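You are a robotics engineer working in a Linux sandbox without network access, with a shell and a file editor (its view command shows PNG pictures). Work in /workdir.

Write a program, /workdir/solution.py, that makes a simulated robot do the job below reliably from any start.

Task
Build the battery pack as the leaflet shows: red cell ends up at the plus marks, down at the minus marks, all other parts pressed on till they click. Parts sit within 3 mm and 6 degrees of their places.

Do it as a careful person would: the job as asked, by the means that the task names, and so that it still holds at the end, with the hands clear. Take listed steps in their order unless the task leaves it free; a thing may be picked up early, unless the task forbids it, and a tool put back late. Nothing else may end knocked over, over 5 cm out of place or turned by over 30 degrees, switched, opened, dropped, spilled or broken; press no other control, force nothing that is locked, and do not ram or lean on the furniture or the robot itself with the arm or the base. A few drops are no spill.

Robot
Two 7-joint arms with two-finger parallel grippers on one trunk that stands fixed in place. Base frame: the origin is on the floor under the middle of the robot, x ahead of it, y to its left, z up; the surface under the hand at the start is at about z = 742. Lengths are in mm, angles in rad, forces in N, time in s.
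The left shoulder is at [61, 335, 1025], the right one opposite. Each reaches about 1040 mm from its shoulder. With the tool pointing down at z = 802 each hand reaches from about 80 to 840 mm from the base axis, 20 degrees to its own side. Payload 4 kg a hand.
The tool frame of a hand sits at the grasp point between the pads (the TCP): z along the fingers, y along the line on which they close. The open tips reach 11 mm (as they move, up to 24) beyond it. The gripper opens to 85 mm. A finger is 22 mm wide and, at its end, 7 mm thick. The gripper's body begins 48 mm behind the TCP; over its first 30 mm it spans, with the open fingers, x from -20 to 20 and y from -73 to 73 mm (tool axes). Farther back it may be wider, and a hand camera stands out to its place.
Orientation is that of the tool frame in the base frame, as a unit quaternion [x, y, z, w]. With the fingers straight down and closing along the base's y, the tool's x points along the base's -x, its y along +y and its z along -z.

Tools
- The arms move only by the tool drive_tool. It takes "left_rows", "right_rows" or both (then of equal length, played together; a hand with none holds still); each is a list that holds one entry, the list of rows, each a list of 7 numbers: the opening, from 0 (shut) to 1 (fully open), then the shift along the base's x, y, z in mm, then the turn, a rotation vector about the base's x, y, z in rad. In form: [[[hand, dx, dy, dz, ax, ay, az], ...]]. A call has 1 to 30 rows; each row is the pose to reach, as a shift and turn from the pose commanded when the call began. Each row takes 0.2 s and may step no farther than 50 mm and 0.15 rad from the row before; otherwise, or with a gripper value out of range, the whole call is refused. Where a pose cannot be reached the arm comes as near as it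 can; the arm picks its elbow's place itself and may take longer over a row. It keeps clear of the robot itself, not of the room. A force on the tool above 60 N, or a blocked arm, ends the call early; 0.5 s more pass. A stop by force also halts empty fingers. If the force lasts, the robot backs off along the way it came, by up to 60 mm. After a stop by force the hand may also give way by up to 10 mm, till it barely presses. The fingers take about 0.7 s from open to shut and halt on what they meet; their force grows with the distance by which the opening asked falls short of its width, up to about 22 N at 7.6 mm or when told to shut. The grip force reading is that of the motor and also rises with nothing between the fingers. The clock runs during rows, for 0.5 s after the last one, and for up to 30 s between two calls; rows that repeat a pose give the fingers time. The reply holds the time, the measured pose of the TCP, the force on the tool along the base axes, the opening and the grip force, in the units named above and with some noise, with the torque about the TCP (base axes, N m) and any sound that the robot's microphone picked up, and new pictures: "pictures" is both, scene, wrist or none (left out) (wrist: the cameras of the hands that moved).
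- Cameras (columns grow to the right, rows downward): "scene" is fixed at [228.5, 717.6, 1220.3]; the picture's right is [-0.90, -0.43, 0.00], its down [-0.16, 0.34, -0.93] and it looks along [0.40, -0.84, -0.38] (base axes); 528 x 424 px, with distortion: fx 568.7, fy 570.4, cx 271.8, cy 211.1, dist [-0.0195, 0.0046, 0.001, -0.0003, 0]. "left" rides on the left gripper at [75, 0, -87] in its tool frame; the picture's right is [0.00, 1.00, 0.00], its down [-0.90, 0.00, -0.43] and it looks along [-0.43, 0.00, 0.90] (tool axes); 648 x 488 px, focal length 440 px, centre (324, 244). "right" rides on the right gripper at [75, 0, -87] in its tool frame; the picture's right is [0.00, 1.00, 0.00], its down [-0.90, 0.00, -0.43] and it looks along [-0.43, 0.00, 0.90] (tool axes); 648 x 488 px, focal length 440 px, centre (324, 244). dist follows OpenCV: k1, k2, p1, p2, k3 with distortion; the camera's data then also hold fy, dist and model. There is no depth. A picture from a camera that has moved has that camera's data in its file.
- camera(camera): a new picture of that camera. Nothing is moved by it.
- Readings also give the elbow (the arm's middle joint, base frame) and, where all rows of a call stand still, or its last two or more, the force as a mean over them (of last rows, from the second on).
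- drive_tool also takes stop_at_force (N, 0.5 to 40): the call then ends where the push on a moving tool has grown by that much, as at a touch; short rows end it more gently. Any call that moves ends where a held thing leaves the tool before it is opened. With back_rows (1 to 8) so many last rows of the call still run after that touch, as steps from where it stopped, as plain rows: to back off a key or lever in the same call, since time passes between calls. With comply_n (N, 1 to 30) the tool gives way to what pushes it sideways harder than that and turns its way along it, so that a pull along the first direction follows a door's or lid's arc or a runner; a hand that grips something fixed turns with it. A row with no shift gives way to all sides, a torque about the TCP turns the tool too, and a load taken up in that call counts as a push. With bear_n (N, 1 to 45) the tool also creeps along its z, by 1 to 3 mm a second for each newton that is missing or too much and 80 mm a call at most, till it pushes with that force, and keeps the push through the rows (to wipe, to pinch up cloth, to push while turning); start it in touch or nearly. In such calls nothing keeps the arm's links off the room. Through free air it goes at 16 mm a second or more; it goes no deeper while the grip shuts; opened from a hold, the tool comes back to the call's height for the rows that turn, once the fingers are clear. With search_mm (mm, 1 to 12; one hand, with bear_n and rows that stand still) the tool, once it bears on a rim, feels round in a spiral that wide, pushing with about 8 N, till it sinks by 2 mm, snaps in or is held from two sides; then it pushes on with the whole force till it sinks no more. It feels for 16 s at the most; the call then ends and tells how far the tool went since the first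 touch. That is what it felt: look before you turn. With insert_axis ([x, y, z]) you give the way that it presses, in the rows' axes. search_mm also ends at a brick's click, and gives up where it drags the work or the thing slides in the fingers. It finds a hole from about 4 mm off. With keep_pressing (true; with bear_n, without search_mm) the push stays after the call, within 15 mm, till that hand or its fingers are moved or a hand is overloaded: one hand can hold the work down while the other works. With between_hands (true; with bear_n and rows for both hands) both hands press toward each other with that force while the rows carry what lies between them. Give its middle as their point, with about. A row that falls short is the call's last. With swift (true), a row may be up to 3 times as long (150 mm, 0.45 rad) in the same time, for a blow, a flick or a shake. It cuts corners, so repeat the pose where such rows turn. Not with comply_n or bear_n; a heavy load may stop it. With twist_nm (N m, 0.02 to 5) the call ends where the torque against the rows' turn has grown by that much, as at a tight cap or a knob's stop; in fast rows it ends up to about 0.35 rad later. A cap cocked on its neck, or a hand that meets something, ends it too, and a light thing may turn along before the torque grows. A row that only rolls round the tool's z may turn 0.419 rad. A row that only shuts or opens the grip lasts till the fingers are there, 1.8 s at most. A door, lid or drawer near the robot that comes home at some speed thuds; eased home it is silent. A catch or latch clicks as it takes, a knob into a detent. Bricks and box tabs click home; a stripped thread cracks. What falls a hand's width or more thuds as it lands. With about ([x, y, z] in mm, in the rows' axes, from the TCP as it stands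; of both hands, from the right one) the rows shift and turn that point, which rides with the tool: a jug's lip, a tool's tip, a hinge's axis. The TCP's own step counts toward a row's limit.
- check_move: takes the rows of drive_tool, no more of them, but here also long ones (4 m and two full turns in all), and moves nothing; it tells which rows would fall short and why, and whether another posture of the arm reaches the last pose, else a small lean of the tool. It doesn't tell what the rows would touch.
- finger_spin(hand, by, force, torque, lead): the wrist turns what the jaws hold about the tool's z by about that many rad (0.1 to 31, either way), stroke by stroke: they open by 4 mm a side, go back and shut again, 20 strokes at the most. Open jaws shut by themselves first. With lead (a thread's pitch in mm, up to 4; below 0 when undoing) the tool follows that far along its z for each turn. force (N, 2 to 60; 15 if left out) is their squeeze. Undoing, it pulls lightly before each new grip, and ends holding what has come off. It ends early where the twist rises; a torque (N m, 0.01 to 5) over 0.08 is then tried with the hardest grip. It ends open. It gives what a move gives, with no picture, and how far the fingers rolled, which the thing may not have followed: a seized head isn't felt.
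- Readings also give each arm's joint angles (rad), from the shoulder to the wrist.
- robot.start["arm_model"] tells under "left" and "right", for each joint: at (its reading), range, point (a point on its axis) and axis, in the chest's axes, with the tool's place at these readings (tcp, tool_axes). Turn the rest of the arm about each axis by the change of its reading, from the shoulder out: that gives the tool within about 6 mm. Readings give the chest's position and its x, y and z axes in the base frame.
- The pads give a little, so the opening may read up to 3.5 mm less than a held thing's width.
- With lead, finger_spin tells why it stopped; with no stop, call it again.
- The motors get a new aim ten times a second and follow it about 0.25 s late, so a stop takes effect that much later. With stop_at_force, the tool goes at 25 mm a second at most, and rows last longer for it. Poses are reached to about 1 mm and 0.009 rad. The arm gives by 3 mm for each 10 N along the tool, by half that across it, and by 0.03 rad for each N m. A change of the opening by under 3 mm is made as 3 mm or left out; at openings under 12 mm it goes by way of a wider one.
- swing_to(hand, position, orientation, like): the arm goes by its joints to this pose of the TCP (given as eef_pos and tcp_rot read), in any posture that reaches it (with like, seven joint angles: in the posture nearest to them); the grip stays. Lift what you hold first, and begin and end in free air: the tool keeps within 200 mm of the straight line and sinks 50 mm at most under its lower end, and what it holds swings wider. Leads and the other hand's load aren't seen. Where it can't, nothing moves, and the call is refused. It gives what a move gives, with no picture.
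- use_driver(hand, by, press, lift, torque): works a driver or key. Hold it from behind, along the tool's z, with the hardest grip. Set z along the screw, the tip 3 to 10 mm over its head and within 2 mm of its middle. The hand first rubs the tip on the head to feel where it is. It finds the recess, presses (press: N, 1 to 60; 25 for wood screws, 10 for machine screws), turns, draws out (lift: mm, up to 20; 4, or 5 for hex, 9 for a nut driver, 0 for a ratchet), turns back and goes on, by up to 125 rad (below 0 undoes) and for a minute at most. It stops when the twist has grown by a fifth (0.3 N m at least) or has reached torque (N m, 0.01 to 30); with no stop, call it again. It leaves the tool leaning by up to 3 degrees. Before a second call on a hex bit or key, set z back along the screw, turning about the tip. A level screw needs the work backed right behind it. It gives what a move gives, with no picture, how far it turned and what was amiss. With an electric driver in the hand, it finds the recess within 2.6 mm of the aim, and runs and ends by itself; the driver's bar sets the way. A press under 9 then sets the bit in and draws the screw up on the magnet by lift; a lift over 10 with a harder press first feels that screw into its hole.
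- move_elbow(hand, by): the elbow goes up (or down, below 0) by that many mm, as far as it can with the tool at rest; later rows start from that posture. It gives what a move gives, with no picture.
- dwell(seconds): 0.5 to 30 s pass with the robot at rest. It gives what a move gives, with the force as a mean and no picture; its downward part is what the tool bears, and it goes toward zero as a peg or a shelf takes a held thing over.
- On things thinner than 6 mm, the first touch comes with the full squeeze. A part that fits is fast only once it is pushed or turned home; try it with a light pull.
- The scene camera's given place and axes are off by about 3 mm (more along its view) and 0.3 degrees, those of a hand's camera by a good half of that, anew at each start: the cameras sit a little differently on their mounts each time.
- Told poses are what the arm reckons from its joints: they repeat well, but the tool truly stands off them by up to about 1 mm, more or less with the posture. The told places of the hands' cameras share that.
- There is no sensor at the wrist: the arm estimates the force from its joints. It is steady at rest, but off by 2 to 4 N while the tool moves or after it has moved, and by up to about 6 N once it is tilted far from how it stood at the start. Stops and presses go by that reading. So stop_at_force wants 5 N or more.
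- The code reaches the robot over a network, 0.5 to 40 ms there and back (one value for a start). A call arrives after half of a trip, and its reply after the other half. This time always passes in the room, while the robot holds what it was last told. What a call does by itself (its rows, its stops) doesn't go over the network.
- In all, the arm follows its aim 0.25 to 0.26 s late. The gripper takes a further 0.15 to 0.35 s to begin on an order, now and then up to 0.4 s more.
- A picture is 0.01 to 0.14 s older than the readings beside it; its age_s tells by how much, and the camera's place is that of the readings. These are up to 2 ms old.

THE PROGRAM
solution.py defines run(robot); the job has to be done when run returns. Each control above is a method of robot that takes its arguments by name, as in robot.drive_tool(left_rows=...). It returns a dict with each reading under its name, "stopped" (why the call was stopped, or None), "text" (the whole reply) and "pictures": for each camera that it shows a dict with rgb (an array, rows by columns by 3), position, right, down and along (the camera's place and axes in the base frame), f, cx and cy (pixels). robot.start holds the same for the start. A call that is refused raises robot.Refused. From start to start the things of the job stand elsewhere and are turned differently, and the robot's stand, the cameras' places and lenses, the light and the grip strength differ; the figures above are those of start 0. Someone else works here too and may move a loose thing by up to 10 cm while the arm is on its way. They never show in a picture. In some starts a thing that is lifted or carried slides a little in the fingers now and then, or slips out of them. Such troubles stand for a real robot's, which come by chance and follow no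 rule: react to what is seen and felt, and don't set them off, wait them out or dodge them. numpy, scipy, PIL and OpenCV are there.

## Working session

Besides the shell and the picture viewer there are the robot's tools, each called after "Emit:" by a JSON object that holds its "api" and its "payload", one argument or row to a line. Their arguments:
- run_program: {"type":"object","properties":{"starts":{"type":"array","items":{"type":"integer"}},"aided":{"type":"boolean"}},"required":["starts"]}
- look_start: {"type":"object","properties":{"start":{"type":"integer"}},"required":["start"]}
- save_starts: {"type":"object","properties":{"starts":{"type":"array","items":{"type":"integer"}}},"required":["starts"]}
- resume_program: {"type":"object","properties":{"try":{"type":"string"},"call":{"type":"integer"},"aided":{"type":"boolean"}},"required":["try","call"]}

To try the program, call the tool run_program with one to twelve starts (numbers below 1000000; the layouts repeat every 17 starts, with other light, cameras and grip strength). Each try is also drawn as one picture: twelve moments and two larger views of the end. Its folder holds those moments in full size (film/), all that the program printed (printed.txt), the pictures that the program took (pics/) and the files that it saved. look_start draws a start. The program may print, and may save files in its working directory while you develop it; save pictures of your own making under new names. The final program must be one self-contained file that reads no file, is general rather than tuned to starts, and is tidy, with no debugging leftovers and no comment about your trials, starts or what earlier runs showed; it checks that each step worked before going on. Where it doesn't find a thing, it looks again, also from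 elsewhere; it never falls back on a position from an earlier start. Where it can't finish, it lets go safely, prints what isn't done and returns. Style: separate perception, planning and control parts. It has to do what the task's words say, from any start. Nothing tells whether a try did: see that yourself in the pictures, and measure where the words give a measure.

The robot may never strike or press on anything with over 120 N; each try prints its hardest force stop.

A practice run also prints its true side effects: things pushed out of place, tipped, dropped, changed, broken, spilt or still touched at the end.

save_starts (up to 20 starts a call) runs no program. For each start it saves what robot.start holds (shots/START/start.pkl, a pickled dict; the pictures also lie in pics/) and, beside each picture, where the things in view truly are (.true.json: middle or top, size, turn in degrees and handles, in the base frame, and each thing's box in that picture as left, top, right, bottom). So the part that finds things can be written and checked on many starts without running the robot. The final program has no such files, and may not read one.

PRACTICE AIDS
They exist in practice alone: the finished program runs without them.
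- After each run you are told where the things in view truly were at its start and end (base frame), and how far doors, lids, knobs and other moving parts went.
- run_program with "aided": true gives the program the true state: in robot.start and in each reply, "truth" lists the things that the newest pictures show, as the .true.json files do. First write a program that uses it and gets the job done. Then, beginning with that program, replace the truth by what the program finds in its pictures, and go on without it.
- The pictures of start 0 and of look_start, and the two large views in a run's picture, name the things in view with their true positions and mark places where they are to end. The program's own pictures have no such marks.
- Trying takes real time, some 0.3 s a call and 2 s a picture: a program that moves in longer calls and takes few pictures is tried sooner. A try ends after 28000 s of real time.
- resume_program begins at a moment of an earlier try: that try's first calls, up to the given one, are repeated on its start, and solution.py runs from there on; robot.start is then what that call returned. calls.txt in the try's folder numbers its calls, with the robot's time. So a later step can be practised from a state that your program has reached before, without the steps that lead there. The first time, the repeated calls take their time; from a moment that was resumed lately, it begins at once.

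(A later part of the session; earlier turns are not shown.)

View /workdir/dev/m1.png

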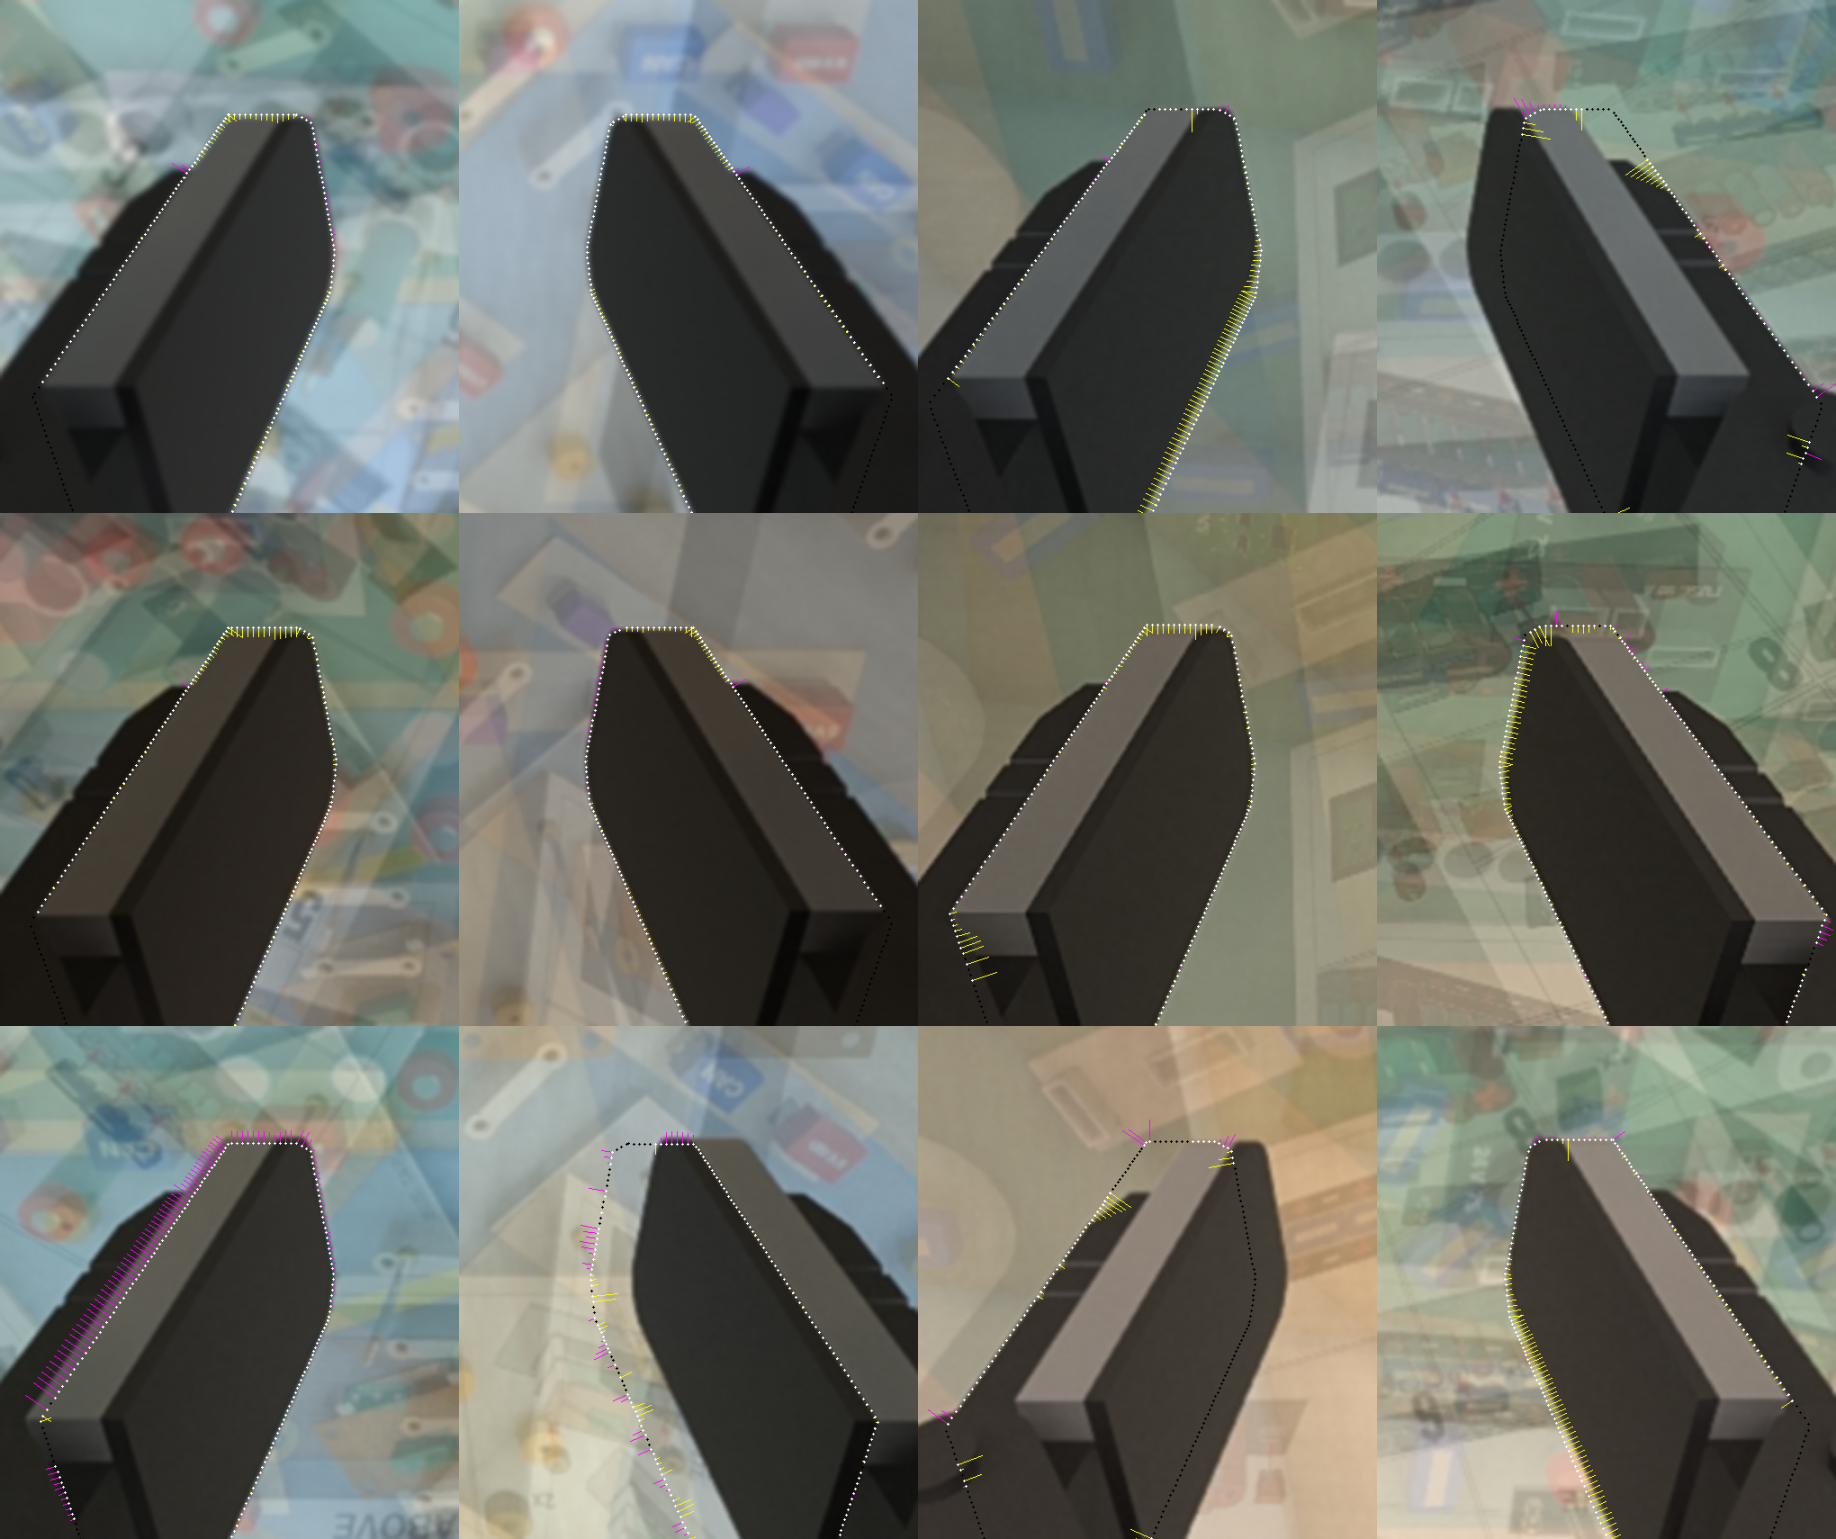

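```bash
cd /workdir && ls -la . src dev data runs
```

```text
.:
total 76
drwxr-xr-x  9 agent agent  4096 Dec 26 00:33 .
drwxr-xr-x 22 root  root   4096 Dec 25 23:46 ..
drwxr-xr-x  2 agent agent  4096 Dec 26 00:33 data
drwxr-xr-x  3 agent agent  4096 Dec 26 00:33 dev
drwxr-xr-x  2 agent agent  4096 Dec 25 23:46 pics
drwxr-xr-x 30 agent agent  4096 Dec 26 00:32 runs
drwxr-xr-x 19 agent agent  4096 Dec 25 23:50 shots
-rw-r--r--  1 agent agent 37317 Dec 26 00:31 solution.py
drwxr-xr-x  2 agent agent  4096 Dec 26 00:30 src
drwxr-xr-x  3 agent agent  4096 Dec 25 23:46 start0

data:
total 173748
drwxr-xr-x 2 agent agent     4096 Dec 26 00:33 .
drwxr-xr-x 9 agent agent     4096 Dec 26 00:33 ..
-rw-r--r-- 1 agent agent 10465191 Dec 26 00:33 sv0.pkl
-rw-r--r-- 1 agent agent 10465192 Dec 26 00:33 sv1.pkl
-rw-r--r-- 1 agent agent 10465193 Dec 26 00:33 sv10.pkl
-rw-r--r-- 1 agent agent 10464773 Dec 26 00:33 sv11.pkl
-rw-r--r-- 1 agent agent 10465186 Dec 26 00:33 sv12.pkl
-rw-r--r-- 1 agent agent 10464605 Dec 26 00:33 sv13.pkl
-rw-r--r-- 1 agent agent 10464436 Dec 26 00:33 sv14.pkl
-rw-r--r-- 1 agent agent 10465202 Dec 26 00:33 sv15.pkl
-rw-r--r-- 1 agent agent 10464774 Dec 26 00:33 sv16.pkl
-rw-r--r-- 1 agent agent 10464907 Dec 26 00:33 sv2.pkl
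-rw-r--r-- 1 agent agent 10465206 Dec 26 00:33 sv3.pkl
-rw-r--r-- 1 agent agent 10464919 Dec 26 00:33 sv4.pkl
-rw-r--r-- 1 agent agent 10465194 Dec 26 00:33 sv5.pkl
-rw-r--r-- 1 agent agent 10465193 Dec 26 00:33 sv6.pkl
-rw-r--r-- 1 agent agent 10465197 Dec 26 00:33 sv7.pkl
-rw-r--r-- 1 agent agent 10465191 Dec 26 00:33 sv8.pkl
-rw-r--r-- 1 agent agent 10465192 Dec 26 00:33 sv9.pkl

dev:
total 8716
drwxr-xr-x 3 agent agent    4096 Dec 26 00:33 .
drwxr-xr-x 9 agent agent    4096 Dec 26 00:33 ..
drwxr-xr-x 2 agent agent    4096 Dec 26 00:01 __pycache__
-rw-r--r-- 1 agent agent    1777 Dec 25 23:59 ba.py
-rw-r--r-- 1 agent agent     240 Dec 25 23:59 ba0.npy
-rw-r--r-- 1 agent agent     630 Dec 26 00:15 c1.py
-rw-r--r-- 1 agent agent    1219 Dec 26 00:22 cal.py
-rw-r--r-- 1 agent agent  751708 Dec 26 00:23 cal_cap.png
-rw-r--r-- 1 agent agent  844428 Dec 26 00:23 cal_fuse.png
-rw-r--r-- 1 agent agent  820755 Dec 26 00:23 cal_link.png
-rw-r--r-- 1 agent agent  993398 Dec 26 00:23 cal_module.png
-rw-r--r-- 1 agent agent  361238 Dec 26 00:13 col.pkl
-rw-r--r-- 1 agent agent    2402 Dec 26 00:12 col.py
-rw-r--r-- 1 agent agent    1015 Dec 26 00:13 col2.py
-rw-r--r-- 1 agent agent    1643 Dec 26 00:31 cov.py
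-rw-r--r-- 1 agent agent    1425 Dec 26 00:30 f1.py
-rw-r--r-- 1 agent agent 2388068 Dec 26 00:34 m1.png
-rw-r--r-- 1 agent agent 2613305 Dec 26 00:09 m2.png
-rw-r--r-- 1 agent agent    1692 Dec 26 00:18 map.py
-rw-r--r-- 1 agent agent    1463 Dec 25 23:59 meas.py
-rw-r--r-- 1 agent agent     613 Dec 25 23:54 mont.py
-rw-r--r-- 1 agent agent     596 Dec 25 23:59 o1.py
-rw-r--r-- 1 agent agent     481 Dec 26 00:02 o2.py
-rw-r--r-- 1 agent agent     479 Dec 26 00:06 o3.py
-rw-r--r-- 1 agent agent     596 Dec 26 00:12 o4.py
-rw-r--r-- 1 agent agent    1372 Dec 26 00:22 o5.py
-rw-r--r-- 1 agent agent     534 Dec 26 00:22 o6.py
-rw-r--r-- 1 agent agent    3555 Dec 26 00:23 o7.py
-rw-r--r-- 1 agent agent    1146 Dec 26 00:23 o8.py
-rw-r--r-- 1 agent agent    2066 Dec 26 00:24 o9.py
-rw-r--r-- 1 agent agent    1340 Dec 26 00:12 ov.py
-rw-r--r-- 1 agent agent    1155 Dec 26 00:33 p1.py
-rw-r--r-- 1 agent agent    1646 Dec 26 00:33 sd.py
-rw-r--r-- 1 agent agent     197 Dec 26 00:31 sv.py
-rw-r--r-- 1 agent agent     491 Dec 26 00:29 sw.py
-rw-r--r-- 1 agent agent     760 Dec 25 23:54 tab.py
-rw-r--r-- 1 agent agent     841 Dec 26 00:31 x_survey.py
-rw-r--r-- 1 agent agent    3202 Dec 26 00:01 xlib.py

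runs:
total 120
drwxr-xr-x 30 agent agent 4096 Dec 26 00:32 .
drwxr-xr-x  9 agent agent 4096 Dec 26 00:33 ..
drwxr-xr-x  3 agent agent 4096 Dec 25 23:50 002_start1
drwxr-xr-x  4 agent agent 4096 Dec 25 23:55 003_start0
drwxr-xr-x  4 agent agent 4096 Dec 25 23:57 004_start0
drwxr-xr-x  4 agent agent 4096 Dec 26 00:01 005_start0
drwxr-xr-x  4 agent agent 4096 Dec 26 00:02 006_start0
drwxr-xr-x  4 agent agent 4096 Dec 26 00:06 007_start0
drwxr-xr-x  4 agent agent 4096 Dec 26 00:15 008_start0
drwxr-xr-x  4 agent agent 4096 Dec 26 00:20 009_start0
drwxr-xr-x  4 agent agent 4096 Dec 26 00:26 010_start0
drwxr-xr-x  4 agent agent 4096 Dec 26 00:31 011_start0
drwxr-xr-x  4 agent agent 4096 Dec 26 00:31 011_start13
drwxr-xr-x  4 agent agent 4096 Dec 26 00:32 012_start0
drwxr-xr-x  4 agent agent 4096 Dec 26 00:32 012_start1
drwxr-xr-x  4 agent agent 4096 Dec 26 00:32 012_start2
drwxr-xr-x  4 agent agent 4096 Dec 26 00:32 012_start3
drwxr-xr-x  4 agent agent 4096 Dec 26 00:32 012_start4
drwxr-xr-x  4 agent agent 4096 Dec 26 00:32 012_start5
drwxr-xr-x  4 agent agent 4096 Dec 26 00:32 012_start6
drwxr-xr-x  4 agent agent 4096 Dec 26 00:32 012_start7
drwxr-xr-x  4 agent agent 4096 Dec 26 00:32 012_start8
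drwxr-xr-x  4 agent agent 4096 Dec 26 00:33 013_start10
drwxr-xr-x  4 agent agent 4096 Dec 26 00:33 013_start11
drwxr-xr-x  4 agent agent 4096 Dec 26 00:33 013_start12
drwxr-xr-x  4 agent agent 4096 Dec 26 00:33 013_start13
drwxr-xr-x  4 agent agent 4096 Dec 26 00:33 013_start14
drwxr-xr-x  4 agent agent 4096 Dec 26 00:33 013_start15
drwxr-xr-x  4 agent agent 4096 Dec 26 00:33 013_start16
drwxr-xr-x  4 agent agent 4096 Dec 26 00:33 013_start9

src:
total 52
drwxr-xr-x 2 agent agent  4096 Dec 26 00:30 .
drwxr-xr-x 9 agent agent  4096 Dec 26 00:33 ..
-rw-r--r-- 1 agent agent  7958 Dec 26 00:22 a_head.py
-rw-r--r-- 1 agent agent  5751 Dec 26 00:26 b_shapes.py
-rw-r--r-- 1 agent agent 15350 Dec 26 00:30 c_vision.py
-rw-r--r-- 1 agent agent  4357 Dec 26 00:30 e_arm.py
-rw-r--r-- 1 agent agent  3060 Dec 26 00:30 g_rig.py
```

```bash
cd /workdir && cat src/a_head.py src/b_shapes.py
```

```text
"""Builds the seven-cell battery pack of the leaflet with a two-armed robot.

The file has five parts: geometry, the shapes of the things, perception (finding those
shapes in the hand cameras' pictures), planning (grasps, postures, paths) and control.
Lengths are in mm, angles in rad, and a pose is a 4 x 4 matrix.
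"""
import math
from dataclasses import dataclass, field

import cv2
import numpy as np
from scipy.spatial.transform import Rotation

HANDS = ("left", "right")
UP = np.array([0.0, 0.0, 1.0])
TABLE_Z = 741.0     # between the bare top and the 2 mm mat on it


# ======================================================================================
# Geometry
# ======================================================================================

def pose(position=(0, 0, 0), rotation=np.eye(3)):
    result = np.eye(4)
    result[:3, :3] = rotation
    result[:3, 3] = position
    return result


def turn(axis, degrees):
    """The pose that turns about the axis "x", "y" or "z"."""
    return pose(rotation=Rotation.from_euler(axis, degrees, degrees=True).as_matrix())


def shift(x=0.0, y=0.0, z=0.0):
    return pose((x, y, z))


def inverse(frame):
    return pose(-frame[:3, :3].T @ frame[:3, 3], frame[:3, :3].T)


def carry(frame, points):
    """Points given in a frame (or in a stack of frames), in the frame's parent."""
    return points @ np.swapaxes(frame[..., :3, :3], -1, -2) + frame[..., None, :3, 3]


def unit(vectors):
    return vectors / np.maximum(np.linalg.norm(vectors, axis=-1, keepdims=True), 1e-9)


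def rotation_between(start, end):
    return Rotation.from_matrix(end[:3, :3] @ start[:3, :3].T).as_rotvec()


def nudged(frame, twists, pivot, axes=np.eye(3)):
    """The frame shifted and turned about its point `pivot` by twists given in `axes`."""
    twists = np.asarray(twists, float)
    spin = Rotation.from_rotvec(twists[..., 3:] @ axes.T).as_matrix()
    result = np.zeros(twists.shape[:-1] + (4, 4))
    result[..., :3, :3] = spin @ frame[:3, :3]
    result[..., :3, 3] = (frame[:3, :3] @ pivot + frame[:3, 3] + twists[..., :3] @ axes.T
                          - result[..., :3, :3] @ pivot)
    result[..., 3, 3] = 1.0
    return result


class Solid:
    """A convex prism of one paint, with rounded edges. A print is a thin one that has no bulk."""

    def __init__(self, outline, low, high, paint, rounding=0.0, is_print=False):
        outline = np.asarray(outline, float)
        count = len(outline)
        here = np.arange(count)
        after = (here + 1) % count
        sides = outline[after] - outline
        self.paint, self.rounding, self.is_print = paint, rounding, is_print
        self.corners = np.vstack([np.c_[outline, np.full(count, z)] for z in (low, high)])
        self.normals = np.vstack([unit(np.c_[sides[:, 1], -sides[:, 0], np.zeros(count)]),
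                                  -UP, UP])
        self.edges = np.vstack([np.c_[here, after, here, np.full(count, count)],
                                np.c_[here + count, after + count, here, np.full(count, count + 1)],
                                np.c_[after, after + count, here, after]])

    def placed(self, frame):
        other = object.__new__(Solid)
        other.__dict__.update(self.__dict__, corners=carry(frame, self.corners),
                              normals=self.normals @ frame[:3, :3].T)
        return other

    def surface(self, spacing):
        """Evenly spread points on the faces, with their normals and areas."""
        count = len(self.corners) // 2
        points, normals, areas = [], [], []
        faces = [[i, (i + 1) % count, (i + 1) % count + count, i + count] for i in range(count)]
        faces += [list(range(count)), list(range(count, 2 * count))]
        for face, normal in zip(faces, self.normals):
            ring = self.corners[face]
            along = unit(ring[1] - ring[0])
            axes = np.array([along, np.cross(normal, along)])
            flat = (ring - ring[0]) @ axes.T
            size = np.ptp(flat, axis=0)
            steps = np.maximum(np.round(size / spacing), 1).astype(int)
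            grid = (np.mgrid[:steps[0], :steps[1]].reshape(2, -1).T + 0.5) * size / steps
            grid += flat.min(axis=0)
            contour = flat.astype(np.float32)
            grid = grid[[cv2.pointPolygonTest(contour, tuple(p), False) >= 0 for p in grid]]
            points.append(ring[0] + grid @ axes)
            normals.append(np.tile(normal, (len(grid), 1)))
            areas.append(np.full(len(grid), cv2.contourArea(contour) / max(len(grid), 1)))
        return np.vstack(points), np.vstack(normals), np.concatenate(areas)


def block(x0, x1, y0, y1, z0, z1, paint, **finish):
    return Solid([(x0, y0), (x1, y0), (x1, y1), (x0, y1)], z0, z1, paint, **finish)


def drum(radius, z0, z1, paint, x=0.0, y=0.0, **finish):
    angles = np.arange(20) * math.pi / 10
    outline = 1.008 * radius * np.c_[np.cos(angles), np.sin(angles)] + (x, y)
    return Solid(outline, z0, z1, paint, **finish)


class Shape:
    """A rigid thing made of solids."""

    def __init__(self, solids, spacing=4.0):
        self.solids, self.spacing = solids, spacing
        self.paints = np.array([s.paint for s in solids])
        self.roundings = np.array([s.rounding for s in solids])
        self.bulky = np.array([not s.is_print for s in solids])
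        self.normals = np.vstack([s.normals for s in solids])
        self.offsets = np.concatenate([(s.corners @ s.normals.T).max(axis=0) for s in solids])
        self.first_face = np.cumsum([0] + [len(s.normals) for s in solids[:-1]])
        first_corner = np.cumsum([0] + [len(s.corners) for s in solids[:-1]])
        self.corners = np.vstack([s.corners for s in solids])
        self.edges = np.vstack([
            np.c_[s.edges + (c, c, f, f), np.full(len(s.edges), index)]
            for index, (s, c, f) in enumerate(zip(solids, first_corner, self.first_face))])
        self.middles = np.array([s.corners.mean(axis=0) for s in solids])
        self.centre = (self.corners.min(axis=0) + self.corners.max(axis=0)) / 2
        self.radius = np.linalg.norm(self.corners - self.centre, axis=1).max()
        self._skin = None

    def gaps(self, points):
        """How far points lie outside each solid (below zero: inside)."""
        return np.maximum.reduceat(points @ self.normals.T - self.offsets, self.first_face, axis=-1)

    def cast(self, eye, rays):
        """For unit rays from one point: the distance to the first solid met, and its index."""
        depth, index = np.full(len(rays), np.inf), np.full(len(rays), -1)
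        near = np.linalg.norm(np.cross(rays, self.centre - eye), axis=1) < self.radius
        if near.any():
            slope = (rays[near] @ self.normals.T).astype(np.float32)
            slope[slope == 0] = 1e-9
            reach = (self.offsets - self.normals @ eye).astype(np.float32) / slope
            enter = np.maximum.reduceat(np.where(slope < 0, reach, -np.inf), self.first_face, axis=1)
            leave = np.minimum.reduceat(np.where(slope > 0, reach, np.inf), self.first_face, axis=1)
            enter[(enter > leave) | (enter < 0)] = np.inf
            depth[near] = enter.min(axis=1)
            index[near] = np.where(np.isfinite(depth[near]), enter.argmin(axis=1), -1)
        return depth, index

    @property
    def skin(self):
        """Points on the outer surface: places, normals, areas and paints."""
        if self._skin is None:
            pieces = [(*s.surface(min(self.spacing, 4.0) if s.is_print else self.spacing), s.paint)
                      for s in self.solids]
            points, normals, areas = (np.concatenate([p[k] for p in pieces]) for k in range(3))
            paints = np.concatenate([np.full(len(p[0]), p[3]) for p in pieces])
            bare = (self.gaps(points + 0.03 * normals).min(axis=1) > 0) & (areas > 1.0)
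            self._skin = points[bare], normals[bare], areas[bare], paints[bare]
        return self._skin


# ======================================================================================
# The shapes of the things
# ======================================================================================

DARK, LIGHT, GREY, RED, ORANGE, TEAL, BLUE, BOARD, GOLD, MAT, WOOD, SKY, ANY = range(13)

SOCKET_X = 26.0 * np.arange(-3, 4)      # along the base, from its red post to its black one
FILM = 0.1                              # thickness given to a print


def patch(x0, x1, y0, y1, z, paint):
    return block(x0, x1, y0, y1, z, z + FILM, paint, is_print=True)


def spot(radius, z, paint, x=0.0, y=0.0):
    return drum(radius, z, z + FILM, paint, x, y, is_print=True)


def base_solids():
    solids = [block(-177, 179.5, -33.6, 33.6, 0, 4, DARK), block(-93.5, 93.5, -15.5, 15.5, 4, 20, DARK),
              block(-117, -95, -12, 12, 4, 66, RED), drum(3.7, 66, 83, RED, -106),
              block(95, 117, -12, 12, 4, 66, DARK), drum(5.2, 66, 83, DARK, 106),
              block(-165, -135, -5, 5, 4, 17, GREY),
              block(151, 165, -20, 4, 4, 17, LIGHT),
              block(151, 165, 6, 20, 4, 17, LIGHT)]
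    for index, x in enumerate(SOCKET_X):
        solids.append(spot(12.3, 20, ANY, x))
        for y in (-25, 25):
            if index % 2:
                solids.append(patch(x - 6.5, x + 6.5, y - 1.75, y + 1.75, 4, LIGHT))
            else:
                solids += [patch(x - 6.5, x + 6.5, y - 1.75, y + 1.75, 4, RED),
                           patch(x - 1.75, x + 1.75, y + 1.75, y + 6.5, 4, RED),
                           patch(x - 1.75, x + 1.75, y - 6.5, y - 1.75, 4, RED)]
    return solids


def holder_solids():
    arc = np.linspace(-math.pi / 2, math.pi / 2, 11)
    end = np.vstack([[(93.5, -15.5)], np.c_[105.5 + 15.5 * np.cos(arc), 15.5 * np.sin(arc)], [(93.5, 15.5)]])
    solids = [Solid(-end, 0, 18, RED), Solid(end, 0, 18, GREY), block(-93.5, 93.5, -15.5, 15.5, 0, 18, GREY)]
    for z in (-FILM, 18):
        solids += [spot(11.2, z, ANY, x) for x in SOCKET_X]
        solids += [spot(4.7, z, ANY, -106), spot(6.0, z, ANY, 106)]
    return solids


RACK_HOLES = [(x, -24.0) for x in (-60, -20, 20, 60)] + [(x, 24.0) for x in (-40, 0, 40)]

BASE = Shape(base_solids(), spacing=9.0)
HOLDER = Shape(holder_solids(), spacing=6.0)
CELL = Shape([drum(10.5, -35, 25.3, TEAL, rounding=1.2), drum(10.5, 25.3, 34, RED, rounding=0.3),
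              drum(4.3, 34, 35, LIGHT), spot(8.7, -35 - FILM, LIGHT)], spacing=5.0)
LINK = Shape([block(-25, 25, -11.3, 11.3, 10, 22, BLUE, rounding=1.2), block(-18.2, 18.2, -4, 4, 22, 23, LIGHT),
              drum(10.7, 0, 10, ANY, -13), drum(10.7, 0, 10, ANY, 13)], spacing=3.5)
CAP = Shape([drum(12, 10, 22, RED, rounding=0.6), drum(10.7, 0, 10, ANY), drum(4.8, 22, 27.5, ANY),
             drum(4.8, 27.5, 29, GOLD, rounding=0.5)], spacing=3.0)
MODULE = Shape([block(-15, 15, -25, 25, 8, 20, BOARD, rounding=1.2), block(-4, 4, -17.2, 1, 0, 8, LIGHT),
                block(-4, 4, 9, 17.2, 0, 8, LIGHT), patch(-7, 7, -21.3, -17, 20, LIGHT),
                patch(-5, 5, 8.5, 16.8, 20, DARK), patch(-9.5, -3.5, -4.5, -0.5, 20, DARK),
                patch(1.8, 7.8, -4.5, -0.5, 20, DARK)], spacing=3.0)
FUSE = Shape([block(-14.4, 14.4, -4, 4, 10.5, 29, ORANGE, rounding=0.6),
              block(-15.5, 15.5, -5, 5, 29, 32, ORANGE, rounding=0.8), block(-3.7, 3.7, -1.5, 1.5, 0, 10.5, ORANGE),
              block(-12, -3.7, -1.5, 1.5, 0, 10.5, LIGHT), block(3.7, 12, -1.5, 1.5, 0, 10.5, LIGHT)], spacing=3.0)
RACK = Shape([block(-80, 80, -44, 44, 0, 4, LIGHT)]
             + [drum(14, 4, 20, LIGHT, x, y) for x, y in RACK_HOLES], spacing=9.0)
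STAND = Shape([block(-24, 24, -51.5, 51.5, 0, 3, LIGHT), block(-7, 7, -3, 35, 3, 13, LIGHT),
               block(-15, 15, -42, -32, 3, 16, LIGHT)], spacing=6.0)


def tip_reach(width):
    """How far the fingertips stand beyond the TCP at an opening."""
    return 10.8 + 0.92 * (math.sqrt(57.15 ** 2 - (width / 2 - 4.6) ** 2) - 42.8)


def bar(start, end, radius):
    """The outline of a straight bar between two points."""
    along = radius * unit(np.subtract(end, start))
    across = np.array([-along[1], along[0]])
    return [start - along - across, end + along - across, end + along + across, start - along + across]


def pad_solids(width):
    tip, bevel = tip_reach(width), 3.0
    outline = [(-11, tip - 38), (11, tip - 38), (11, tip - bevel), (11 - bevel, tip),
               (bevel - 11, tip), (-11, tip - bevel)]
    pad = Solid(outline, -width / 2 - 6.6, -width / 2, ANY).placed(turn("x", 90))
    return [pad, pad.placed(turn("z", 180))]


def gripper_shape(width):
    """The hand in its tool frame, with its linkage, body and cameras."""
    tip, half = tip_reach(width), width / 2
    sideways = pose(rotation=np.array([[0.0, 0, 1], [1, 0, 0], [0, 1, 0]]))
    knuckle, crank = np.array([half + 26, tip - 52]), np.array([62.5, -67 - 0.33 * width])
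    finger = [block(-7.5, 7.5, half + 6.6, half + 13.5, tip - 42, tip - 6.5, ANY),
              block(-13.5, 13.5, half + 1, half + 14, tip - 52, tip - 39, ANY),
              Solid(bar(knuckle, crank, 6.5), -13.5, 13.5, ANY).placed(sideways),
              Solid(bar(np.array([half + 10, tip - 46]), knuckle, 6), -13.5, 13.5, ANY).placed(sideways),
              Solid(bar(np.array([half + 3, tip - 58]), np.array([13.0, -86]), 6.5), -19, 19, ANY).placed(sideways)]
    body = [Solid([(-42, -95), (42, -95), (42, -78), (16, -48), (-16, -48), (-42, -78)], -19, 19, ANY).placed(sideways),
            drum(40, -250, -88, ANY), block(-56, -32, -18, 18, -130, -86, ANY),
            block(38, 95, -18, 18, -120, -86, ANY), block(30, 88, -46, 46, -175, -120, ANY)]
    return Shape(pad_solids(width) + finger + [s.placed(turn("z", 180)) for s in finger] + body)
```

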